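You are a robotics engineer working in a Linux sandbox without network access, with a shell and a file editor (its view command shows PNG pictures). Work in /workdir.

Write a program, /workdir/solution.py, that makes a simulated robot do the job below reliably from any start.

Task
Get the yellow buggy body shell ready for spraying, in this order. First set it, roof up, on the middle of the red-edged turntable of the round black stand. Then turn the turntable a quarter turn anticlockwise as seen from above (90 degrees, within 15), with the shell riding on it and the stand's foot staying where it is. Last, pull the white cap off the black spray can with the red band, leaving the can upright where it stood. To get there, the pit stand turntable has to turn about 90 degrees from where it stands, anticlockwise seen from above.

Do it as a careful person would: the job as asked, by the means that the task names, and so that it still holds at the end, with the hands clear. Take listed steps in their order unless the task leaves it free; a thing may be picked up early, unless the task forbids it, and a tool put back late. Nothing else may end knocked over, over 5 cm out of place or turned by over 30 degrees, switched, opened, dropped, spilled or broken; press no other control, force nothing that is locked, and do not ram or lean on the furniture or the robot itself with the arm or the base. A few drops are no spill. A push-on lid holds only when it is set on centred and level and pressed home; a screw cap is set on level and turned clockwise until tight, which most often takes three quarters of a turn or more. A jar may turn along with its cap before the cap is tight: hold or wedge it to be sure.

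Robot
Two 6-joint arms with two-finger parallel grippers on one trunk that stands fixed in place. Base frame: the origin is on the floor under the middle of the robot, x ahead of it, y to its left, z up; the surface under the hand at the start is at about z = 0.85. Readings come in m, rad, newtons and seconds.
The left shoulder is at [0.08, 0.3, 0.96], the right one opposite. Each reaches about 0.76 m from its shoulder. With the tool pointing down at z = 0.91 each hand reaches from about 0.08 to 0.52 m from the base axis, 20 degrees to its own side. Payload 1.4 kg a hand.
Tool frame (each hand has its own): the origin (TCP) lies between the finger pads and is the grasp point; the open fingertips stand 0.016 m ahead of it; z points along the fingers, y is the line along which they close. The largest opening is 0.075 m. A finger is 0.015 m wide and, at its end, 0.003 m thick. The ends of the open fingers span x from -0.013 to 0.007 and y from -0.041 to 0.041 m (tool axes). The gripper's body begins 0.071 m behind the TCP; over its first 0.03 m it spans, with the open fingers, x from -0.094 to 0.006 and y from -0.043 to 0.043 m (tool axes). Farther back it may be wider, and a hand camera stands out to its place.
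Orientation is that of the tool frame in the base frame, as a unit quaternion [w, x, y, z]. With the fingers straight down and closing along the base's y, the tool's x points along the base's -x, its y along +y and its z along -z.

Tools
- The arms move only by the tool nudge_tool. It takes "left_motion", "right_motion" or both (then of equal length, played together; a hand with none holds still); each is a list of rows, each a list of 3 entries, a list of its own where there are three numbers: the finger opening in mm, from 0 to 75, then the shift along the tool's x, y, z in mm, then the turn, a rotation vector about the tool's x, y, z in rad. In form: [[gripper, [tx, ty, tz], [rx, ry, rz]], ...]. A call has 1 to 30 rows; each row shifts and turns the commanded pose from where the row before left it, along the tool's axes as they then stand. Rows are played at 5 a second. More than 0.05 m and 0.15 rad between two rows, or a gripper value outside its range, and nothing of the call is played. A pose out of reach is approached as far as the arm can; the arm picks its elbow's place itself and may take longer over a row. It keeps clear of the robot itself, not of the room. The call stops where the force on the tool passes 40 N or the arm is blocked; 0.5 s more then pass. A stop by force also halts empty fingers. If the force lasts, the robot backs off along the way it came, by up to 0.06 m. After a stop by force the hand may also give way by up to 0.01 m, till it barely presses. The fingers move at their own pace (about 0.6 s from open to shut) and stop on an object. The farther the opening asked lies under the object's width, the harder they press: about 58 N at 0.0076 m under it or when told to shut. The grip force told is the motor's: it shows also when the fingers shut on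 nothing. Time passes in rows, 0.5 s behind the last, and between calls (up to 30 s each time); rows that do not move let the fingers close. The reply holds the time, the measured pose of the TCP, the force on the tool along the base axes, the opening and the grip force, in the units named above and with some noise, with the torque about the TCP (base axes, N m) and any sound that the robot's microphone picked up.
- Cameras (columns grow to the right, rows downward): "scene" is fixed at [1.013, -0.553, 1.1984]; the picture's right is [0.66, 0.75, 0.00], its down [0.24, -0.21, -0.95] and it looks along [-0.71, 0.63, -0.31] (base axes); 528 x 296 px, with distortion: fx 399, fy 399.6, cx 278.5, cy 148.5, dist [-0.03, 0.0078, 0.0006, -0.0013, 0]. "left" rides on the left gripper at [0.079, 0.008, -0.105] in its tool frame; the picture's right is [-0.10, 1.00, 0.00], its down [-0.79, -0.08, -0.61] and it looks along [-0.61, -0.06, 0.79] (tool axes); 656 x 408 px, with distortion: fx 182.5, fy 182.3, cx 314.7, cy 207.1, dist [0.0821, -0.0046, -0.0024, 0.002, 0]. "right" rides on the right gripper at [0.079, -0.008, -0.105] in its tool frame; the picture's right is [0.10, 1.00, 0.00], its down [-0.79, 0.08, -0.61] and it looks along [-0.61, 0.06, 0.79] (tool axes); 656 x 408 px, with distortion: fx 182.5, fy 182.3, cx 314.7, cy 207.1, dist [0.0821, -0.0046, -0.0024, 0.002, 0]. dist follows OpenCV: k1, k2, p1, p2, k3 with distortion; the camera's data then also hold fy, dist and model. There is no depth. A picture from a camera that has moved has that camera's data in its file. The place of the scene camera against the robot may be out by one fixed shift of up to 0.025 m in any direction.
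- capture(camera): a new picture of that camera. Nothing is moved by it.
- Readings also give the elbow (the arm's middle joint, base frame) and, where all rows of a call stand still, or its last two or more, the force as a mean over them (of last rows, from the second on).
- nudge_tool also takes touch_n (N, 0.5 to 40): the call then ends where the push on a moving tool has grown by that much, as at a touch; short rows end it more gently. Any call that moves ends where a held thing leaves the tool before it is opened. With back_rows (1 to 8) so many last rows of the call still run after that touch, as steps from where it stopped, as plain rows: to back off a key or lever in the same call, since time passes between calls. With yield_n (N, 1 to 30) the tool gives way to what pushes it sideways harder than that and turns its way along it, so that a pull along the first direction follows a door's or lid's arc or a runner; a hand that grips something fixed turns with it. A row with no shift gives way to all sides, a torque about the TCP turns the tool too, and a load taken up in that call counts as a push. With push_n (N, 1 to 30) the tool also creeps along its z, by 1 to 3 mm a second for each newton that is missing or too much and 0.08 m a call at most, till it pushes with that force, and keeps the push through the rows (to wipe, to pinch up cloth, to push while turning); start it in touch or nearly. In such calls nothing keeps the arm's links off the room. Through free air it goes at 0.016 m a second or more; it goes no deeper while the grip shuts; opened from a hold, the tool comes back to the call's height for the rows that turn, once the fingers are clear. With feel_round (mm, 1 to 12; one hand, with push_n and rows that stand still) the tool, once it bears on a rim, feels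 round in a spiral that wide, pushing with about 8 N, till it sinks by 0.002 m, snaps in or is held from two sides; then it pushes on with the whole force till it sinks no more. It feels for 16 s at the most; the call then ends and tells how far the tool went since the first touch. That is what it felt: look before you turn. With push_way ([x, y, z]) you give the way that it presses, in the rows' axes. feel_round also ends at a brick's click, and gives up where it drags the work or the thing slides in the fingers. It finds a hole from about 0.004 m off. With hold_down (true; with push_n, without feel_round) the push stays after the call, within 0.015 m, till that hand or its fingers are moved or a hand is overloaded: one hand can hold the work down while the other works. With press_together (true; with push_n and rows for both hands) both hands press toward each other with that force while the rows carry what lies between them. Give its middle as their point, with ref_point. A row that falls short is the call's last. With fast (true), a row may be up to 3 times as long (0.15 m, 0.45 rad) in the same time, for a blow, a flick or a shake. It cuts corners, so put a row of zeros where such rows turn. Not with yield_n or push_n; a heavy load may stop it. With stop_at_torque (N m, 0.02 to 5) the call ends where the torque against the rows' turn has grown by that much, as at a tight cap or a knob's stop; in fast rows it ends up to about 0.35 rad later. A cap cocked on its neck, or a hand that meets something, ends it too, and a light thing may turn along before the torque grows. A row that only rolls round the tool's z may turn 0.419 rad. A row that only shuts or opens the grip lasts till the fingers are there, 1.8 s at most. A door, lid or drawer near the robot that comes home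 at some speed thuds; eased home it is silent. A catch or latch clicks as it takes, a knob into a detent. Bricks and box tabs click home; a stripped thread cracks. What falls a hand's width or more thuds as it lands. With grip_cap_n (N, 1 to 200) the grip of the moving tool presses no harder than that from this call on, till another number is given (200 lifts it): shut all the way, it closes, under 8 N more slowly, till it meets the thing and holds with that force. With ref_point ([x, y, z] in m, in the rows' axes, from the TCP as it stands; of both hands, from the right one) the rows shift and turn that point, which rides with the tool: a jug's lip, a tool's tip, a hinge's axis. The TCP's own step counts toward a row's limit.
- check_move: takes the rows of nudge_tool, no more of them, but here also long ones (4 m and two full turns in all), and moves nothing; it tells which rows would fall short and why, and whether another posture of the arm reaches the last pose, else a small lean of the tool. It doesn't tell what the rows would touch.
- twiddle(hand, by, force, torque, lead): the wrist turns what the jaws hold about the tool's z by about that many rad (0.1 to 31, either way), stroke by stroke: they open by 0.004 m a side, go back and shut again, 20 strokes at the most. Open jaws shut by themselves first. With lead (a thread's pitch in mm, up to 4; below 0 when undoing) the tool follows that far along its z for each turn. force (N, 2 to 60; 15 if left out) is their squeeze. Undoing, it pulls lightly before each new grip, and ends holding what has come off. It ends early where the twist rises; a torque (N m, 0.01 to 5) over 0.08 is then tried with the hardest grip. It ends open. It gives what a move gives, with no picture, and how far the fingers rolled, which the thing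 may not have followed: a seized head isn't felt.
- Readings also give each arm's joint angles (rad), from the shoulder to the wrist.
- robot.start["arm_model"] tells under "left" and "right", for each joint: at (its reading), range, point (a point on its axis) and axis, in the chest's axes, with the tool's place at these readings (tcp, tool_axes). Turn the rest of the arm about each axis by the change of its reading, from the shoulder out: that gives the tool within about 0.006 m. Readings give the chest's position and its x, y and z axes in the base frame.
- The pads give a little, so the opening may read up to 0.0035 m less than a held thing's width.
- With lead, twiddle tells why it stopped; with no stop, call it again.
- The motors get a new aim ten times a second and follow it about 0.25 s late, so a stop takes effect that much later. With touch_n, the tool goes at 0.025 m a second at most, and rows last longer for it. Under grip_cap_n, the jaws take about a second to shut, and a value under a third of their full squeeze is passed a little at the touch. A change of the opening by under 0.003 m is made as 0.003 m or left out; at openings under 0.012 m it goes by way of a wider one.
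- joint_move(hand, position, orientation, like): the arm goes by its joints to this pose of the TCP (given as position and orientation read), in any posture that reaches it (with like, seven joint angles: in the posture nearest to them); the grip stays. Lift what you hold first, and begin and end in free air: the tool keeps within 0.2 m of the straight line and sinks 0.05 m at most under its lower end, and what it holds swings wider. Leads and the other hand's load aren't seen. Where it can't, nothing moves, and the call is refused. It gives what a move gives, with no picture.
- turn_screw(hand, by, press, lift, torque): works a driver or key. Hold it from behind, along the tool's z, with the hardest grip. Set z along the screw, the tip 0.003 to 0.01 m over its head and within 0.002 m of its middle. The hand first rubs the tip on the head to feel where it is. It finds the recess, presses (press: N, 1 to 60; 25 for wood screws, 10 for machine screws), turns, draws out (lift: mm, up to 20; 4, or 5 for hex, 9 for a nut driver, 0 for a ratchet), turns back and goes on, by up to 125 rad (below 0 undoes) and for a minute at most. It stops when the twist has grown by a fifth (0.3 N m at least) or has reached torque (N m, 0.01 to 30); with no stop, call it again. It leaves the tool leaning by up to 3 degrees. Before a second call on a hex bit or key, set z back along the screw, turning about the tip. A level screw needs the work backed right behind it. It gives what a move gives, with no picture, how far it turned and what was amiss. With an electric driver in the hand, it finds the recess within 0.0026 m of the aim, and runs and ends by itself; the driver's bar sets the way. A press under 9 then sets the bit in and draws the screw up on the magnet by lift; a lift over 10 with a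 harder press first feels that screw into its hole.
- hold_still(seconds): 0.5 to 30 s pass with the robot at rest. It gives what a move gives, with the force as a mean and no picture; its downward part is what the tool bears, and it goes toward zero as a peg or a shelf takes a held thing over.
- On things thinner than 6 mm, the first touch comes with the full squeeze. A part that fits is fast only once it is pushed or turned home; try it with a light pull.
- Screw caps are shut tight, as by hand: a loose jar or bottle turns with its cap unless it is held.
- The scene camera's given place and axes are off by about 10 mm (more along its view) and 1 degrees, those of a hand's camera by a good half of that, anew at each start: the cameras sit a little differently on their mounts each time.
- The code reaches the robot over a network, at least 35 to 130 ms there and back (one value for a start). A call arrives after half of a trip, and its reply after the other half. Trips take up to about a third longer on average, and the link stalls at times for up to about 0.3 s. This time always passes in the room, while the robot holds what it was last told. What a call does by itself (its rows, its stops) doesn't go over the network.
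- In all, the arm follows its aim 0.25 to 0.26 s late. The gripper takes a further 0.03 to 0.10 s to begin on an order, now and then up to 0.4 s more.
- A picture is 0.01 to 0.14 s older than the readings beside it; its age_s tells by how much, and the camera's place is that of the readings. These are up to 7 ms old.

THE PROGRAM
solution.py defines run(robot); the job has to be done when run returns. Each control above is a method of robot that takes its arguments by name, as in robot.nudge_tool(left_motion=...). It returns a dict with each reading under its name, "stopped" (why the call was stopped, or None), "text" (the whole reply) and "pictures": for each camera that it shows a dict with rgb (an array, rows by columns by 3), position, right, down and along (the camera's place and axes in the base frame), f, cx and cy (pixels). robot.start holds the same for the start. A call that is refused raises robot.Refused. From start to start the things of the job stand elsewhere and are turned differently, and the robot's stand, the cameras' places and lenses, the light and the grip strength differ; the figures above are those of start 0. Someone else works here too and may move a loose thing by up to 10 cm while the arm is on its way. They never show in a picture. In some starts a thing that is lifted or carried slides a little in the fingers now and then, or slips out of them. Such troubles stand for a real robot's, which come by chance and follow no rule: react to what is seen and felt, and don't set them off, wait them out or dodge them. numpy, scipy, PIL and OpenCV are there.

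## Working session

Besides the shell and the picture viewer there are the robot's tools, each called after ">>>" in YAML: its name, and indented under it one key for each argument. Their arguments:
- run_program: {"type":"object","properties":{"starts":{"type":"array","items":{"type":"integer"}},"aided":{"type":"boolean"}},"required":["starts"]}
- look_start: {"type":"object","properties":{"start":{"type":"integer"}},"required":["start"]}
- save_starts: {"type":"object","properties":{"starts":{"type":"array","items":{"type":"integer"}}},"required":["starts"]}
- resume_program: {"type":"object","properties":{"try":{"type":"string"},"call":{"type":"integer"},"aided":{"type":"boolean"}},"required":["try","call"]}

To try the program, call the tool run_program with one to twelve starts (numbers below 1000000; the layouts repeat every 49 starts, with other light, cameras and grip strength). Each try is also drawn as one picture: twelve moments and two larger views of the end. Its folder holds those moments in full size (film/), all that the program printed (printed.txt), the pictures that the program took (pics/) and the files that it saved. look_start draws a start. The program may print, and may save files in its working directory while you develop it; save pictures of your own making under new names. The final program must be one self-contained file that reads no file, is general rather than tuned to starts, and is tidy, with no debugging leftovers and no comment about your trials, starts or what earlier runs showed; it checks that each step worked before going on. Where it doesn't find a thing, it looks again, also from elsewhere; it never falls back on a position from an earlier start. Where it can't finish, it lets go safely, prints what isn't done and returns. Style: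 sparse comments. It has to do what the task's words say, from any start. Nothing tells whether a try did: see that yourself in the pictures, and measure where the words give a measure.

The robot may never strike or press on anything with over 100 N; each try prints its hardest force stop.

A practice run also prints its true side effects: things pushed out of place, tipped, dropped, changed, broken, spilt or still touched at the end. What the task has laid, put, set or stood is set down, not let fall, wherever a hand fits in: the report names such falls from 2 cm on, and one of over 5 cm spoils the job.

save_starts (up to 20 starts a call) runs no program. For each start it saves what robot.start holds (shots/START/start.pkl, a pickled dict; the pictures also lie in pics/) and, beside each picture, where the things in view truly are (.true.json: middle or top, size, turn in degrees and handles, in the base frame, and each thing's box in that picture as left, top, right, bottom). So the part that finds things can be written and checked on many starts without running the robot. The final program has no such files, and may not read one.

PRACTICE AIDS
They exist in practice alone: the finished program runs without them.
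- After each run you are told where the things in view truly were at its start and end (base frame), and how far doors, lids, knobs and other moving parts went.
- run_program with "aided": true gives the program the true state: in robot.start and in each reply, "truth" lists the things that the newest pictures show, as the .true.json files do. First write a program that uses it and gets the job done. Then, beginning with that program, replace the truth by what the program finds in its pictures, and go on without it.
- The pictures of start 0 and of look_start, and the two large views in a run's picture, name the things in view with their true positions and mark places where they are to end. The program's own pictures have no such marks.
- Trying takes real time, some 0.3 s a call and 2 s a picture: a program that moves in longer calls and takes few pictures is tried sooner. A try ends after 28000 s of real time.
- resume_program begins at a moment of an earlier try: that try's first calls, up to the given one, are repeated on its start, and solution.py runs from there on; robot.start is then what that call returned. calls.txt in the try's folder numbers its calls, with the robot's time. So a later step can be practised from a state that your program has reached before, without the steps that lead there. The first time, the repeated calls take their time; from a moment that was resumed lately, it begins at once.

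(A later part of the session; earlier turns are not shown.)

```bash
cd /workdir; sed -n '/the cap is not off/,$p' runs/027_start113/log.txt | cut -c1-190 | head -36; echo; sed -n '/^plan/,$p' runs/027_start120/log.txt | cut -c1-190 | head -36
```

```text
===== the cap is not off the can 114.9
#11 look right lev True area 0.038 True miss [-2.2  0.   0.1  0.2] dq [0.1 0.9 0.1 2.7 0.1 1.4] [ 9.9 -1.3 -0.4]
  spot can [0.4359 0.2576 0.8503] -0.0 | err [-3.1  6.6] -0.0 tilt 0
#12 look left lev True area 0.035 True miss [ 3.8 -0.8  0.3 -0.5] dq [ 0.4 -0.1  0.1  1.1  0.6  1.4] [ 1.9  4.4 -1.5]
  spot can [0.4353 0.2526 0.8524] 0.0 | err [-3.7  1.6] 0.0 tilt 0
holds [-46.  76.  74.]
#13 look right lev False area 0.000 False miss [-2.2  0.   0.1  0.2] dq [0.1 0.9 0.1 2.7 0.1 1.4] [ 9.9 -1.3 -0.4]
  spot can [0.4392 0.2575 0.85  ] 0.0 | err [0.2 6.5] 0.0 tilt 0
track [ 3.3 -0.1] lean [ 0.1 -0.8]
#14 look left lev False area 0.000 False miss [ 3.8 -0.8  0.3 -0.5] dq [ 0.4 -0.1  0.1  1.1  0.6  1.4] [ 2.5  9.3 -1.5]
  spot can [0.4398 0.2585 0.85  ] 0.0 | err [0.8 7.5] 0.0 tilt 0
track [4.  0.9] lean [ 0.2 -0.3]
#15 look left lev False area 0.000 False miss [ 3.8 -0.8  0.3 -0.5] dq [ 0.4 -0.1  0.1  1.1  0.6  1.4] [ 2.5  9.3 -1.5]
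  spot can [0.4395 0.2581 0.85  ] 0.0 | err [0.5 7.1] 0.0 tilt 0
track [-0.4 -0.4] lean [-0.2 -0.2]
took left t 144.3 p [0.4375 0.2591 0.9637] lead [2.8 1.  0.6] F [-2.3 -0.5  0.7] op 0.0649 
took right t 152.6 p [0.4367 0.2588 1.031 ] lead [ 2.4  1.5 -4. ] F [-4.5 -5.4  0.1] op 0.0649 
press left t 157.5 p [0.4333 0.2593 0.9601] lead [-26.2  -8.1 -55.3] F [ 0.7  0.4 10.9] op 0.0649 
pull 5 0 False right t 160.4 p [0.4376 0.2581 1.0317] lead [0. 0. 0.] F [-0.7 -0.2  1.4] op 0.0649 stopped in row 9 (right hand): the arm was blocked; the commanded pose is now the measured 
  truth [([0.44, 0.251, 0.939], 0), ([0.44, 0.251, 1.023], 0)]
TROUBLE the cap did not come off
DUMP 1
  truth [([0.44, 0.251, 0.939], 0), ([0.44, 0.251, 1.023], 0)]
  truth [([0.439, 0.251, 0.939], 0), ([0.439, 0.251, 1.023], 0)]
#16 look right lev True area 0.035 True miss [-2.4  0.2  0.1  0.2] dq [0.1 1.  0.1 2.6 0.  1.4] [ 9.8 -1.7 -0.2]
  spot can [0.436  0.2581 0.8497] -0.0 | err [-3.   7.1] -0.0 tilt 0
#17 look left lev True area 0.027 True miss [ 2.7 -0.5  0.4 -0.2] dq [0.7 0.2 0.  1.  0.6 1.7] [-2.1  9.6 -0.1]
  spot can [0.4342 0.2559 0.8504] 0.0 | err [-4.8  4.9] 0.0 tilt 0
holds [-46.  76.  74.]
#18 look right lev False area 0.000 False miss [-2.4  0.2  0.1  0.2] dq [0.1 1.  0.1 2.6 0.  1.4] [ 9.8 -1.7 -0.2]
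  spot can [0.44   0.2566 0.85  ] 0.0 | err [1.  5.6] 0.0 tilt 0
track [ 3.9 -1.6] lean [ 0.1 -0.7]
#19 look right lev False area 0.000 False miss [-2.4  0.2  0.1  0.2] dq [0.1 1.  0.1 2.6 0.  1.4] [ 9.8 -1.7 -0.2]
  spot can [0.4404 0.2573 0.85  ] 0.0 | err [1.4 6.3] 0.0 tilt 0
track [0.4 0.8] lean [ 0.4 -0.7]
#20 look left lev False area 0.000 False miss [ 2.7 -0.5  0.4 -0.2] dq [0.7 0.2 0.  1.  0.6 1.7] [-0.2 11.9 -0.1]

plan [56. 49.] None
#4 look left lev True area 0.050 True miss [0.4 1.  0.1 0.7] dq [-1.   0.2  0.1 -1.7 -0.4 -0.9] [-11.7  -6.9  -1.4]
  spot stand [ 0.6193 -0.0015  0.8498] -179.9 | err [-0.7 -1.5] -179.9 tilt 0
#5 look right lev True area 0.011 True miss [ 0.7  0.  -0.3 -0.4] dq [-0.  -0.1  0.1  1.3 -1.7  6.4] [  3.7 -23.1  -1.4]
  spot shell [ 0.5684 -0.3694  0.8496] 44.4 | err [  1.4 -15.4] -0.6 tilt 0
pregrasp share 0.62 shift [ 1.7  0.4 -0.4] -0.8
pinched right t 53.9 p [ 0.5586 -0.3779  0.8876] lead [ 0.4  0.3 -3.4] F [ 0.4 -0.3  1.4] op 0.0433 
#6 look right lev True area 0.023 True miss [-1.4 -1.1  0.5 -0.2] dq [ 0.1  0.1  0.1  1.7 -1.3  6.2] [  4.6 -22.6  -1. ]
#7 look left lev True area 0.049 True miss [-0.1  0.2  0.   0.2] dq [-1.1  0.2  0.1 -1.7 -0.4 -1. ] [-22.   -8.2  -1.4]
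  watch op 0.0433 share 0.52 [[5, 18], [18, 19]] stand [0.3 0.2] miss [ 3.7  1.6 -1.8] [0.1 0.2 1.2] | true [ 2.   9.9 -0.4] tilt 1 yaw 0.8
above [-2.3 -1.  25.6]
down2 [-2.1 -0.8 24.6]
#8 look right lev True area 0.024 True miss [-9.4  0.7 -0.8 -0. ] dq [-0.1  1.1 -0.1  0.2 -1.7  6.2] [ -1.7 -24.   -0.6]
  spot shell [0.6653 0.0658 0.85  ] 48.3 | err [52.3 54.8] -2.7 tilt 0
#9 look right lev True area 0.024 True miss [-3.5  0.1 -0.3 -0.2] dq [-0.3  1.3 -0.1 -0.1 -1.7  6.1] [ -3.5 -23.4  -0.4]
  spot shell [0.6708 0.0662 0.85  ] 52.5 | err [57.8 55.2] 1.5 tilt 0
#10 look right lev True area 0.024 True miss [-2.   0.1 -0.1 -0.1] dq [-0.3  1.4 -0.1 -0.2 -1.8  6.1] [ -3.7 -23.7  -0.4]
  spot shell [0.6658 0.0574 0.85  ] 51.2 | err [52.8 46.4] 0.2 tilt 0
#11 look right lev True area 0.024 True miss [-0.8  0.1 -0.1  0.1] dq [-0.3  1.3 -0.1 -0.2 -1.8  6. ] [ -3.6 -23.8  -0.4]
  spot shell [0.6665 0.0568 0.85  ] 50.9 | err [53.5 45.8] -0.1 tilt 0
#12 look right lev True area 0.024 True miss [-0.9 -0.1  0.  -0. ] dq [-0.2  1.4 -0.1 -0.1 -1.8  6.1] [ -3.6 -23.9  -0.4]
  spot shell [0.666 0.057 0.85 ] 50.8 | err [53. 46.] -0.2 tilt 0
#13 look right lev True area 0.024 True miss [-0.5 -0.   0.  -0.1] dq [-0.3  1.4 -0.1 -0.1 -1.8  6.1] [ -3.6 -23.9  -0.4]
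  spot shell [0.6662 0.0573 0.85  ] 50.7 | err [53.2 46.3] -0.3 tilt 0
#14 look right lev True area 0.023 True miss [-0.3 -0.   0.  -0.1] dq [-0.3  1.4 -0.1 -0.1 -1.8  6.1] [ -3.6 -23.8  -0.4]
  spot shell MISS
#15 look right lev True area 0.023 True miss [-0.2 -0.1  0.  -0. ] dq [-0.2  1.4 -0.1 -0.1 -1.7  6.1] [ -3.5 -23.9  -0.4]
  spot shell [0.6662 0.06   0.85  ] 50.3 | err [53.2 49. ] -0.7 tilt 0
TROUBLE the shell could not be measured
DUMP 1
#16 look right lev True area 0.023 True miss [-0.1 -0.1 -0.1  0.1] dq [-0.2  1.4 -0.1 -0.1 -1.8  6. ] [ -3.6 -23.8  -0.4]
  spot stand MISS
#17 look right lev True area 0.022 True miss [ 0.2 -0.1  0.   0. ] dq [-0.2  1.3 -0.1 -0.1 -1.7  6. ] [ -3.4 -24.   -0.5]
  spot stand MISS
#18 look right lev True area 0.022 True miss [-0.3  0.  -0.1 -0.1] dq [-0.2  1.3 -0.1 -0.2 -1.7  6.1] [ -3.4 -24.1  -0.7]
  spot stand MISS
```

```bash
cd /workdir; ls; ls dev | head -150; wc -l dev/{kin,cam,weave,edges,hand,body,things,arm,bench,plan,dbg,job}.py; cat mk.sh
```

```text
__pycache__
crop.py
dev
mk.sh
mont.py
pics
runs
shots
solution.py
start0
v
arm.py
arm0.py
arm_c6.py
ba2.py
ba3.pkl
ba3.py
base.py
bench.py
body.py
cal.pkl
cam.py
dbg.py
dry.py
dry.sh
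e1.py
e2.py
e3.py
e4.py
e5.py
e6.py
e7.py
e8.py
e9.py
edges.py
fing.pkl
fing_ba.py
hand.py
job.py
job1.py
job2.py
job_c6.py
kin.py
kin_c6.py
lg.sh
plan.py
plan1.py
plan_c6.py
probe9.py
rs.pkl
rt.py
runviews.py
shell0.py
shell_ba.py
shelldata.py
shellp.pkl
shellviews.py
sub.py
sv.pkl
sv.py
sv2.pkl
sv3.pkl
t1.py
t10.py
t11.py
t12.py
t13.py
t2.py
t20.py
t21.py
t22.py
t23.py
t24.py
t3.py
t30.py
t31.py
t32.py
t33.py
t34.py
t35.py
t36.py
t37.py
t38.py
t39.py
t4.py
t40.py
t41.py
t42.py
t43.py
t44.py
t45.py
t46.py
t47.py
t48.py
t49.py
t5.py
t50.py
t51.py
t52.py
t53.py
t54.py
t6.py
t60.py
t61.py
t62.py
t63.py
t64.py
t65.py
t66.py
t67.py
t68.py
t69.py
t7.py
t70.py
t71.py
t8.py
t80.py
t81.py
t82.py
t83.py
t84.py
t85.py
t86.py
t87.py
t88.py
t89.py
t9.py
t_kin.py
t_reach.py
things.py
things0.py
things1.py
things2.py
things3.py
things_c6.py
truetool.pkl
weave.py
  129 dev/kin.py
   56 dev/cam.py
   68 dev/weave.py
   40 dev/edges.py
   60 dev/hand.py
   34 dev/body.py
  389 dev/things.py
  176 dev/arm.py
   97 dev/bench.py
  318 dev/plan.py
   51 dev/dbg.py
  602 dev/job.py
 2020 total
#!/bin/bash
cd /workdir
{ printf 'from copy import copy\nfrom functools import cached_property, partial\nfrom itertools import product\nimport cv2\nfrom scipy.spatial.distance import cdist\nfrom scipy.ndimage import binary_fill_holes, gaussian_filter1d\nfrom scipy.spatial import cKDTree\n'; for f in kin cam weave edges hand body things arm bench plan dbg "$@"; do cat dev/$f.py; printf '\n\n'; done; } > solution.py
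python3 -m py_compile solution.py
```

```bash
cd /workdir; cat dev/job.py
```

```text
COAST, CABIN_WIDTH = np.radians(4), 0.044
SHELL_GRIP, DRAG_GRIP, CAN_GRIP, CAP_GRIP, CAN_WEIGHT = 14, 9, 40, 25, 3.0
LOOKOUTS = [(0.3, 0.25), (0.42, 0.0), (0.42, 0.55), (0.3, -0.3), (0.47, 0.85)]


class Job:
    def __init__(self, robot):
        latest = dict(robot.start)
        self.robot, self.bench = robot, Bench()
        self.left, self.right = Arm(robot, "left", latest), Arm(robot, "right", latest)
        self.left.other, self.right.other = self.right, self.left
        self.things = self.bench.things
        self.agreeing = [self.right]
        self.loads = {}
        self.start_yaw = self.can_home = None
        self.cap_off = False

    # Moving and looking

    def check(self, stopped):
        if stopped:
            raise Failed(f"a move was stopped: {stopped}")

    def travel(self, arm, goal):
        load = self.loads.get(arm.side)
        path = route(self.bench, arm, goal, load and load[:2])
        self.check(arm.go(*path, step=0.03, turn=0.12))

    def lookout(self, arm, reach, inward):
        """A pose above everything on the bench, from which the hand's camera looks over it."""
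        heading = inward * -np.sign(arm.kin.base[1])
        return aim(arm.kin.base * [1, 1, 0] + reach * rotz(heading)[:, 0] + UP * (TABLE + 0.26), 0.65, heading)

    def park(self, arm):
        self.travel(arm, self.lookout(arm, 0.27, -0.2))

    def look(self, arm, calibrate=False):
        sight = arm.look(calibrate)
        self.bench.note(sight, keep=arm in self.agreeing)
        say('look', arm.side, 'lev', sight.levelled, f'area {arm.dbg[0]:.3f}', arm.dbg[1], 'miss', (arm.dbg_miss * [1000, 57.3, 57.3, 57.3]).round(1), 'dq', np.degrees(np.delete(arm.offsets, 2)).round(1), (arm.shift * 1000).round(1))
        return sight

    def on_stand(self):
        return "shell" in self.things and self.things["shell"][2, 3] > TABLE + PAD_Z / 2

    def spot(self, sight, name):
        """Finds a thing in a picture and notes its pose."""
        if name == "shell":
            T = self.spot_shell(sight)
        else:
            T = find_can(sight, not self.cap_off) if name == "can" else find_stand(sight)
        dbg_spot(self, name, T)
        if T is not None:
            self.things[name] = lying([*T[:2, 3], yaw(T)], T[2, 3] if name == "shell" else TABLE)
            self.bench.eyes[name] = sight.pose[:3, 3]
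        return T is not None

    def spot_shell(self, sight):
        levels = [TABLE + PAD_Z, TABLE][::1 if self.on_stand() else -1]
        for z in levels:
            S = find_shell(sight, z)
            if S is not None and (z == TABLE or "stand" in self.things and across(S, self.things["stand"]) < 0.07):
                return lying([*S[:2, 3], yaw(S)], z)
        return None

    def search(self, name):
        """Looks over the bench from one high place after another until the thing is seen."""
        for place, arm in product(LOOKOUTS, [self.right, self.left][::-1 if name == "can" else 1]):
            self.travel(arm, self.lookout(arm, *place))
            found = self.spot(self.look(arm, calibrate=True), name)
            if place != LOOKOUTS[0]:
                self.park(arm)
            if found:
                return
        raise Failed(f"the {name} was not found")

    def locate(self, arm, name, heading=None, tilt=0.7, beside=(), busy=(), **coming):
        """Measures a thing from near by, with those beside it in view; gives the picture that did it."""
        tried = []
        for _ in range(8):
            if name not in self.things or len(tried) == 3:
                self.search(name)
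                tried = []
            before = self.things[name]
            views = vantages(self.bench.changed(**coming), arm, (name, *beside), heading, tilt, busy)
            views = views or vantages(self.bench, arm, [name], heading, tilt, busy)
            views = [V for V in views if all(apart(V, U)[0] > 0.07 for U in tried)]
            if not views:
                break
            self.travel(arm, views[0])
            sight = self.look(arm, calibrate=True)
            if not self.spot(sight, name) or not sight.levelled:
                tried.append(views[0])
            elif across(before, self.things[name]) < 0.04 and sight.shows(sight.project(outline(name, self.things[name])[:, :3])).mean() > 0.9:
                return sight
        raise Failed(f"the {name} could not be measured")

    def align_left(self, name, *args, **options):
        """Measures a thing with the left hand, and makes that hand's places agree with the right one's there."""
        arm, T = self.left, self.things[name]
        sight = self.locate(arm, name, *args, **options)
        shift = (T - self.things[name])[:3, 3]
        if np.linalg.norm(shift) > 0.04:
            raise Failed(f"the {name} is no longer where it was seen")
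        arm.shift += shift
        sight.pose, self.things[name], self.agreeing = shifted(sight.pose, shift), T, [self.right, arm]
        self.bench.note(sight)

    def look_round(self, arm, name, plan):
        """Gives the first plan that comes up while the hand looks at the mat round a thing from one side after another."""
        found, outward = plan(), arm.outward(self.things[name][:3, 3])
        for side in (0, -0.7, 0.7):
            if found is None:
                for V in vantages(self.bench, arm, [name], outward + side, 0.3)[:1]:
                    self.travel(arm, raised(V, 0.04) if arm.room(raised(V, 0.04)) > 0.05 else V)
                    self.look(arm)
                    found = plan()
        return found

    def survey(self):
        for arm in (self.left, self.right):
            # The can is not seen yet and may stand just behind the hand, so the hand swings outward before it draws back.
            side, shoulder, T = np.sign(arm.kin.base[1]), frame(p=arm.kin.base), raised(arm.pose(), 0.035)
            swing = side * max(0.3 - side * arm.outward(T[:3, 3]), 0)
            A, B = (shoulder @ frame(rotz(a)) @ inv(shoulder) @ T for a in (swing / 5, swing))
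            self.check(arm.go(A, B, step=0.015))
            self.check(arm.go(*leg(arm, B, self.lookout(arm, 0.25, -side * arm.outward(B[:3, 3]))), step=0.03, turn=0.12))
        for arm, names in ((self.left, ["can"]), (self.right, ["can", "stand", "shell"])):
            self.travel(arm, self.lookout(arm, *LOOKOUTS[0]))
            sight = self.look(arm, calibrate=True)
            for name in names:
                self.spot(sight, name)
        self.park(self.left)
        for name in names:
            if name not in self.things:
                self.search(name)

    # The shell

    def can_is_near(self):
        return across(self.things["can"], self.things["stand"]) < 0.21

    def measure_stand(self):
        near = self.can_is_near()
        sight = self.locate(self.right, "stand", beside=["can"] * int(near))
        if not self.spot(sight, "can") and near:
            self.locate(self.right, "can", tilt=0.9)
        self.start_yaw = yaw(self.things["stand"])

    def measure_load(self, arm):
        """Measures the shell and, if it lies on the turntable, the stand in what the shell leaves bare of it."""
        before = self.things["shell"] if self.on_stand() else None
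        sight = self.locate(arm, "shell", beside=["stand"] * int(self.on_stand()))
        if not self.on_stand():
            return False
        S, P = self.things["shell"], self.things["stand"]
        if before is not None:
            P = P @ frame(rotz(yaw(S) - yaw(before)))
        sight.cover(HULL + WING, S)
        F, counts = fit_stand(sight, P, spans=(8, 6, 4, 3))
        dbg_spot(self, 'stand', F)
        say('counts', counts.tolist(), 'dyaw', np.degrees(wrap(yaw(F) - yaw(P))).round(1))
        if counts[1, 0] >= 6:
            turned = counts[0, 0] >= 6 and abs(wrap(yaw(F) - yaw(P))) > 0.08
            P = lying([*F[:2, 3], yaw(F if turned else P)], TABLE)
        self.things["stand"] = P
        self.spot(sight, "can")
        say('OFFSET', (1000 * (inv(self.things["shell"]) @ self.things["stand"])[:2, 3]).round(1))
        dbg_offset(self)
        return True

    def off_middle(self):
        return across(self.things["shell"] @ frame(p=[-0.004, 0, 0]), self.things["stand"])

    def set_shell(self):
        bench, right, left = self.bench, self.right, self.left
        for _ in range(7):
            if not self.on_stand():
                self.measure_stand()
            if self.measure_load(right) and self.off_middle() < 0.009:
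                return
            plan = plan_shell(bench, right, left)
            if plan is None:
                dbg_dump(self)
                free = self.look_round(right, "shell", lambda: plan_shell(bench.changed(can=None), right, left))
                if free is None:
                    break
                plan = free if free[1] else plan_shell(bench, right, left)
                if plan is None:
                    H, D = free[0]
                    self.clear_can(D, QUARTER, right.balls(D @ H, OPEN))
                    continue
            carry, drag = plan
            say('plan', carry and (np.degrees([tilt_of(carry[0]), yaw(carry[1])]).round()), drag and 'drag')
            if carry:
                self.carry_shell(*carry)
            else:
                self.drag_shell(drag)
        raise Failed("the shell could not be set on the middle of the turntable")

    def pinch_shell(self, G, force):
        """Comes down on the cabin and shuts the hand; gives how far the shell lay from where it was thought to be."""
        arm, S = self.right, self.things["shell"]
        self.travel(arm, raised(G, HOVER))
        F, share = track_shell(self.look(arm), S)
        dbg_spot(self, 'shell', F)
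        say('pregrasp share', round(share, 2), 'shift', (1000 * (inv(S) @ F)[:3, 3]).round(1), np.degrees(yaw(inv(S) @ F)).round(1))
        if share < 0.4 or across(F, S) > 0.015 or abs(yaw(inv(S) @ F)) > 0.15:
            raise Failed("the shell is no longer where it was seen")
        self.things["shell"] = lying([*F[:2, 3], yaw(F)], S[2, 3])
        G = self.things["shell"] @ inv(S) @ G
        arm.settle(raised(G, HOVER * 0.8), within=0.002, tries=2)
        self.check(arm.push_on(raised(G, 0.006), step=0.008))
        for again in (True, False):
            arm.settle(G)
            width = arm.fingers(0, rest=6, grip_cap_n=force)
            st(arm, 'pinched')
            if width > CABIN_WIDTH - 0.003 or not again:
                break
            # The cabin narrows toward its roof, where the fingers slide off.
            G = raised(arm.pose(), -min(CABIN_WIDTH - width, 0.006))
            arm.fingers(60)
        if not 0.03 < width < 0.06:
            raise Failed("the fingers missed the cabin")

        # The fingers bring the cabin into line with them.
        H = inv(self.things["shell"]) @ arm.pose()
        askew = heading_of(H) - np.pi * round(heading_of(H) / np.pi)
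        self.things["shell"] = self.things["shell"] @ lying([*H[:2, 3], askew], 0) @ frame(p=[-H[0, 3], 0, 0])
        self.loads["right"] = ("shell", inv(arm.pose()) @ self.things["shell"], None)

    def release_shell(self):
        arm = self.right
        S = arm.pose() @ self.loads.pop("right")[1]
        self.things["shell"] = lying([*S[:2, 3], yaw(S)], TABLE + PAD_Z * (S[2, 3] > TABLE + PAD_Z / 2))
        arm.fingers(75)
        self.check(arm.push_on(arm.reaching(raised(arm.pose(), HOVER)), step=0.01))

    def drag_shell(self, path):
        arm = self.right
        self.pinch_shell(path[0], DRAG_GRIP)
        rise = min(arm.pose()[2, 3] - path[0][2, 3], 0)
        stopped = arm.push_on(*(raised(T, rise - 0.008) for T in path), step=0.008, turn=0.05)
        if not stopped:
            arm.settle(raised(path[-1], rise), within=0.003, tries=2)
        st(arm, 'dragged')
        self.release_shell()

    def carry_shell(self, H, D):
        arm, G = self.right, self.things["shell"] @ H
        name, other = ("shell", "stand") if self.on_stand() else ("stand", "shell")
        busy = [arm.balls(raised(T, up), OPEN) for T, up in product((G, D @ H), (0, 0.07))]
        self.align_left(name, heading_of(D @ H) - QUARTER, beside=[other], busy=busy, shell=raised(D, 0.015))
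        self.pinch_shell(G, SHELL_GRIP)
        G, held = arm.pose(), self.loads["right"][1]
        self.loads["right"] = ("shell", held, G)
        top = raised(G, TABLE + PAD_Z + 0.025 - self.things["shell"][2, 3])
        inward = -rotz(arm.outward(G[:3, 3]))[:, 0]
        top = next((T for T in (shifted(top, d * inward) for d in (0, 0.015, 0.03, 0.05)) if arm.room(T) > 0.02), raised(G, HOVER))
        self.check(arm.push_on(raised(G, 0.02), top, step=0.012))
        self.travel(arm, arm.reaching(raised(D @ inv(held), 0.025)))
        self.look(arm)
        G = self.line_up(D)
        arm.settle(arm.reaching(raised(G, 0.007)), within=0.001)
        say('above', (1000 * (arm.pose() - G)[:3, 3]).round(1))
        G = arm.reaching(raised(G, -0.002))
        self.check(arm.push_on(G, step=0.003))
        arm.settle(G, within=0.002, tries=1)
        say('down2', (1000 * (arm.pose() - G)[:3, 3]).round(1))
        self.release_shell()
        self.park(self.left)

    def line_up(self, D):
        """Brings the held shell over its place D while the left hand watches from the side; gives the pose that sets it down."""
        arm, P = self.right, self.things["stand"]
        _, held, home = self.loads["right"]
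        for _ in range(3):
            arm.settle(arm.reaching(raised(D @ inv(held), 0.015)), tries=2)
            sight, S = self.look(self.left), arm.pose() @ held
            sight.cover(hand_parts(arm.opening()), arm.pose())
            F, share = track_shell(sight, S, sigma=(0.01, 0.01, 0.003, 0.05, 0.05, 0.05))
            sight.cover(HULL + WING, F)
            Q, counts = fit_stand(sight, P)
            dbg_watch(self, S, F, Q, share, counts)
            if arm.opening() < 0.025 or share < 0.35:
                raise Failed("the shell is not seen in the hand")
            if counts[:, 0].sum() < max(10, 0.4 * counts[:, 1].sum()):
                raise Failed("the stand is no longer where it was seen")
            # Seen from the side, the place along the shell is surer than that across it.
            miss = (F - S - Q + P)[:3, 3] @ D[:3, :3]
            miss *= abs(miss) > [0.004, 0.012, np.inf]
            if not miss.any():
                break
            held = held @ frame(p=miss)
            self.loads["right"] = ("shell", held, home)
        return D @ inv(held)

    # The turntable

    def turn_left(self):
        return QUARTER - wrap(yaw(self.things["stand"]) - self.start_yaw)

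    def turn_plate(self):
        bench, right, left = self.bench, self.right, self.left
        for _ in range(6):
            rest = self.turn_left()
            say('REST', np.degrees(rest).round(1))
            if np.radians(-11) < rest < np.radians(8):
                return
            angle = rest - np.sign(rest) * COAST
            plan = lambda arm: plan_push(bench, arm, self.things["stand"], self.things["shell"], angle)
            free = bench.things_gap(sweep(self.things["shell"], self.things["stand"], angle), shell=None, stand=None) > 0.001
            (cost, path), (other_cost, _) = plan(right), plan(left)
            say('costs', cost, other_cost, free)
            if not free or min(cost, other_cost) == np.inf:
                dbg_dump(self)
                self.clear_can(self.things["shell"], angle)
            elif cost < other_cost + 12:
                self.push_plate(right, path)
            else:
                self.park(right)
                self.align_left("shell", beside=["stand"])
                self.push_plate(left, plan(left)[1])
                self.park(left)
            if not self.measure_load(right):
                raise Failed("the shell came off the turntable")
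        if abs(self.turn_left()) > np.radians(12):
            raise Failed(f"the turntable is {np.degrees(self.turn_left()):.0f} degrees short of its quarter turn")

    def push_plate(self, arm, path):
        if path is None:
            raise Failed(f"the {arm.side} hand finds no way to turn the turntable")
        say('push', arm.side, np.degrees([tilt_of(path[0])] + [heading_of(T) for T in path]).round())
        self.travel(arm, raised(path[0], HOVER + 0.01) if arm.room(raised(path[0], HOVER + 0.01)) > 0 else raised(path[0], HOVER))
        self.look(arm)
        arm.fingers(0, grip_cap_n=200)
        arm.settle(raised(path[0], 0.03), within=0.002, tries=2)
        self.check(arm.push_on(raised(path[0], 0.004), step=0.008))
        arm.settle(path[0], tries=2)
        for T in path[1:-1]:
            self.check(arm.push_on(T, step=0.004, turn=0.06))
            arm.settle(T, tries=1)
            dbg_push(self, arm, T)
        S, P = self.things["shell"], self.things["stand"]
        turn = frame(rotz(wrap(np.arctan2(*(path[-2] - P)[1::-1, 3]) - np.arctan2(*(path[1] - P)[1::-1, 3]))))
        self.things["shell"], self.things["stand"] = P @ turn @ inv(P) @ S, P @ turn
        self.check(arm.push_on(path[-1], step=0.005))
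        arm.settle(path[-1], within=0.003, tries=1)
        self.check(arm.push_on(raised(path[-1], HOVER), step=0.01))
        self.travel(arm, raised(backed(path[-1], 0.07), 0.05))
        arm.fingers(75)

    # The can

    def face_can(self, arm, H):
        """Brings the open hand before the can, to where it sees it between its fingers; gives the hold's pose."""
        C = self.things["can"]
        self.travel(arm, backed(C @ H, STANDOFF))
        for _ in range(3):
            arm.settle(backed(C @ H, STANDOFF), within=0.002, tries=2)
            F = track_can(self.look(arm), C, not self.cap_off)
            if F is None or across(F, self.things["can"]) > 0.025:
                raise Failed("the can is no longer where it was seen")
            before, C = C, frame(p=apply(F, UP * H[2, 3]) * [1, 1, 0] + UP * TABLE)
            dbg_spot(self, 'can', C)
            say('track', (1000 * (C - before)[:2, 3]).round(1), 'lean', np.degrees(F[:2, 2]).round(1))
            if across(C, before) < 0.004:
                break
        return C @ H

    def take(self, arm, G, force):
        arm.settle(backed(G, 0.05), within=0.002, tries=2)
        for distance in (0.03, 0.012, 0):
            self.check(arm.push_on(backed(G, distance), step=0.006))
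        arm.settle(G, tries=2)
        width = arm.fingers(0, rest=4, grip_cap_n=force)
        st(arm, 'took')
        if not 0.058 < width < 0.071:
            raise Failed("the fingers missed the can")

    def take_can(self, H):
        arm = self.left
        G = self.face_can(arm, H)
        self.take(arm, G, CAN_GRIP)
        arm.shift[:2] += (self.things["can"] @ H - G)[:2, 3]
        self.loads["left"] = ("can", inv(arm.pose()) @ self.things["can"], None)

    def move_can(self, M):
        """Lifts the held can a little and stands it at M."""
        arm, G = self.left, self.left.pose()
        goal = shifted(G, (M - self.things["can"])[:3, 3])
        self.check(arm.send([arm.kin.bearing(arm.as_read(raised(G, 0.012)), UP * CAN_WEIGHT)], step=0.006))
        arm.settle(raised(G, 0.012), within=0.003, tries=3)
        st(arm, 'can up')
        dbg_can(self)
        self.check(arm.push_on(raised(goal, 0.012), step=0.006))
        arm.settle(raised(goal, 0.008), within=0.002, tries=2)
        st(arm, 'can over')
        dbg_can(self)
        self.things["can"] = M
        self.check(arm.go(goal, step=0.004))
        arm.settle(raised(goal, -0.001), tries=2)
        st(arm, 'can down')
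        dbg_can(self)

    def withdraw(self, arm):
        """Opens the hand and draws it straight back from the can."""
        self.loads.pop(arm.side, None)
        arm.fingers(75)
        G = arm.pose()
        for distance in (0.02, 0.045, STANDOFF):
            self.check(arm.push_on(backed(G, distance), step=0.008))
        dbg_can(self)

    def locate_can_left(self):
        self.align_left("can", self.left.outward(self.things["can"][:3, 3]) - 0.9, 0.9)

    def shift_can(self, *wishes):
        """Stands the can at the nearest free place that meets a wish, the first one if it can be met."""
        bench, arm, C = self.bench, self.left, self.things["can"]
        self.park(self.right)
        self.locate_can_left()
        places = lambda: (M for meets in wishes for M in can_shifts(bench, C) if meets(M) and can_holds(bench, arm, C, M))
        M = self.look_round(arm, "can", lambda: next(places(), None))
        if M is None:
            dbg_dump(self)
            raise Failed("the can is in the way or out of reach, and there is no other place for it")
        say('SHIFT', (M - C)[:2, 3])
        self.carry_can(M)
        self.park(arm)
        self.locate(self.right, "can", tilt=0.9)

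    def carry_can(self, M):
        arm, C = self.left, self.things["can"]
        holds = can_holds(self.bench, arm, C, M)
        if not holds:
            raise Failed("the left hand cannot take the can")
        self.take_can(min(holds, key=lambda t: abs(wrap(heading_of(t[1]) - arm.outward(C[:3, 3]) + 0.6)) - 20 * t[0])[1])
        if self.can_home is None:
            self.can_home = C
        self.move_can(M)
        self.withdraw(arm)

    def clear_can(self, D, angle, *more):
        """Stands the can out of the way of the shell at D, as it turns by this angle, and of the hand that turns it."""
        bench = self.bench
        needed = turning_room(bench.changed(can=None), self.right, self.left, D, angle)
        gap = lambda M: bench.things_gap(np.vstack([needed, *more]), can=M, shell=None, stand=None)
        if needed is None or gap(self.things["can"]) > 0.015:
            raise Failed("the hands find no way to turn the turntable")
        self.locate(self.right, "can", tilt=0.9)
        self.shift_can(lambda M: gap(M) > 0.025, lambda M: gap(M) > 0.016)

    def pull_cap(self):
        bench, left, right = self.bench, self.left, self.right
        if self.cap_off:
            return
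        self.locate(right, "can", right.outward(self.things["can"][:3, 3]) + 0.3, 0.9)
        plan = lambda C, *steepest: plan_uncap(bench, left, right, C, self.things["can"] if self.can_home is None else self.can_home, *steepest)
        if plan(self.things["can"]) is None:
            self.shift_can(lambda M: plan(M, 1.3), lambda M: plan(M, 1.4), plan)
        holds = plan(self.things["can"])
        if holds is None:
            dbg_dump(self)
            raise Failed("the hands cannot both reach the can")
        self.locate_can_left()
        say('holds', np.degrees([heading_of(holds[0]), heading_of(holds[1]), tilt_of(holds[1])]).round())
        H = self.face_can(right, holds[1])
        self.take_can(holds[0])
        self.take(right, H, CAP_GRIP)
        H = right.pose()
        self.pop_cap()
        self.loads["right"] = ("cap", inv(H) @ frame(p=[*H[:2, 3], TABLE + CAP_Z[0]]), None)
        self.check(right.go(raised(H, 0.05), backed(raised(H, 0.05), STANDOFF), step=0.012))
        st(right, 'cap up')
        self.put_cap()
        self.park(right)
        if self.can_home is not None:
            self.move_can(self.can_home)
        self.withdraw(left)

    def pop_cap(self):
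        """The left hand bears the can down while the right one pulls the cap and rocks it."""
        left, right = self.left, self.right
        L, R, rest = left.reading(), right.reading(), left.command
        axis = rotz(heading_of(R))[:, 0]
        for force in (5, 10, 13):
            self.check(left.send([left.kin.bearing(L, -UP * force)], step=0.01, rest=2))
        st(left, 'press')
        for force, rock in ((5, 0), (5, 0.08), (5, -0.08), (7, 0.14), (7, -0.14), (9, 0.2), (9, -0.2)):
            B = right.kin.bearing(R, UP * force)
            stopped = right.send([frame(rot(axis * rock) @ B[:3, :3], B[:3, 3])], step=0.01, turn=0.04, rest=2)
            st(right, f'pull {force} {rock} {"pop" in right.latest["text"]}')
            self.cap_off = bool(right.reading()[2, 3] - R[2, 3] > 0.015 + left.reading()[2, 3] - L[2, 3] and right.opening() > 0.05)
            if stopped or self.cap_off:
                break
        if not self.cap_off:
            right.send([R], step=0.01)
        left.send([rest], step=0.01)
        dbg_can(self)
        if not self.cap_off:
            raise Failed("the cap did not come off")

    def put_cap(self):
        """Sets the cap down rim first; where the hand has to lean less than it did, the cap swings level in a light grip."""
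        arm = self.right
        H = inv(self.loads["right"][1])
        C, G = self.things["can"], self.left.pose()
        places = [C] if self.can_home is None else spaced(C, self.can_home, 0.03, 1) + [C]
        busy = [self.left.balls(backed(shifted(G, (M - C)[:3, 3]), d), OPEN) for M in places for d in (0, STANDOFF)]
        T = plan_cap_place(self.bench, arm, H[2, 3], np.vstack(busy + [outline("can", M) for M in places]))
        ahead = rotz(heading_of(T))[:, 0]
        rim = T[:3, 3] + CAN_RADIUS * ahead - UP * H[2, 3]
        arc = [frame(T[:3, :3], rim + rot(a * np.cross(UP, ahead)) @ (T[:3, 3] - rim)) for a in np.linspace(tilt_of(H) - tilt_of(T), 0, 4)]
        self.travel(arm, raised(arc[0], 0.035))
        self.look(arm)
        dbg_can(self)
        arm.settle(raised(arc[0], 0.015), within=0.003, tries=2)
        self.check(arm.push_on(raised(arc[0], 0.002), step=0.005))
        arm.fingers(0, grip_cap_n=4)
        arm.push_on(*arc[1:], step=0.003)
        arm.settle(raised(T, -0.002), tries=2)
        st(arm, 'cap down')
        dbg_can(self)
        self.loads.pop("right")
        self.things["cap"] = raised(frame(p=T[:3, 3]), -H[2, 3])
        arm.fingers(75)
        self.check(arm.push_on(raised(arm.pose(), 0.06), step=0.01))
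        dbg_can(self)

    def restore_can(self):
        """Sees that the can stands upright where it stood, and stands it there if it does not."""
        for _ in range(3):
            self.locate(self.left, "can", self.left.outward(self.things["can"][:3, 3]) - 0.9, 0.9)
            if self.can_home is None or across(self.things["can"], self.can_home) < 0.015:
                return self.park(self.left)
            self.park(self.right)
            self.carry_can(self.can_home)
        raise Failed("the can is not back at its place")

    # The whole

    def review(self):
        if not self.measure_load(self.right) or self.off_middle() > 0.02 or abs(self.turn_left()) > np.radians(14):
            self.set_shell()
            self.turn_plate()

    def let_go(self):
        """Sets down what the hands hold and draws them back."""
        for arm in (self.right, self.left):
            name, held, home = self.loads.get(arm.side, (None,) * 3)
            holding = arm.opening() > 0.025
            if name == "cap" and holding:
                self.put_cap()
            elif name == "shell" and holding:
                if home is not None:
                    self.travel(arm, raised(home, 0.025))
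                    arm.settle(raised(home, 0.007), tries=3)
                    arm.settle(home, tries=2)
                self.release_shell()
            elif name == "can":
                C = arm.pose() @ held
                self.things["can"] = frame(p=[*C[:2, 3], TABLE])
                if holding:
                    arm.go(raised(arm.pose(), TABLE - C[2, 3]), step=0.004)
                self.withdraw(arm)
            elif "can" in self.things and across(arm.pose(), self.things["can"]) < 0.05:
                self.withdraw(arm)
            else:
                self.loads.pop(arm.side, None)
                arm.fingers(75)

    def attempt(self, step, tries=4):
        for left in reversed(range(tries)):
            try:
                return step()
            except Failed as trouble:
                say('TROUBLE', trouble)
                print('TROUBLE', trouble)
                dbg_dump(self)
                self.let_go()
                if not left:
                    raise


def run(robot):
    job = Job(robot)
    steps = [("the bench is not surveyed", job.survey), ("the shell is not set on the turntable", job.set_shell),
             ("the turntable is not turned", job.turn_plate), ("the cap is not off the can", job.pull_cap),
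             ("the can is not seen upright at its place", job.restore_can), ("the shell is not seen in place at the end", job.review)]
    try:
        while steps:
            say('=====', steps[0][0], job.right.latest['time_s'])
            job.attempt(steps[0][1])
            steps.pop(0)
    except (Failed, robot.Refused) as trouble:
        print(f"Not finished ({trouble}): " + "; ".join(text for text, _ in steps))
    for arm in (job.left, job.right):
        try:
            job.park(arm)
        except (Failed, robot.Refused) as trouble:
            print(f"The {arm.side} hand is not drawn back: {trouble}")
```

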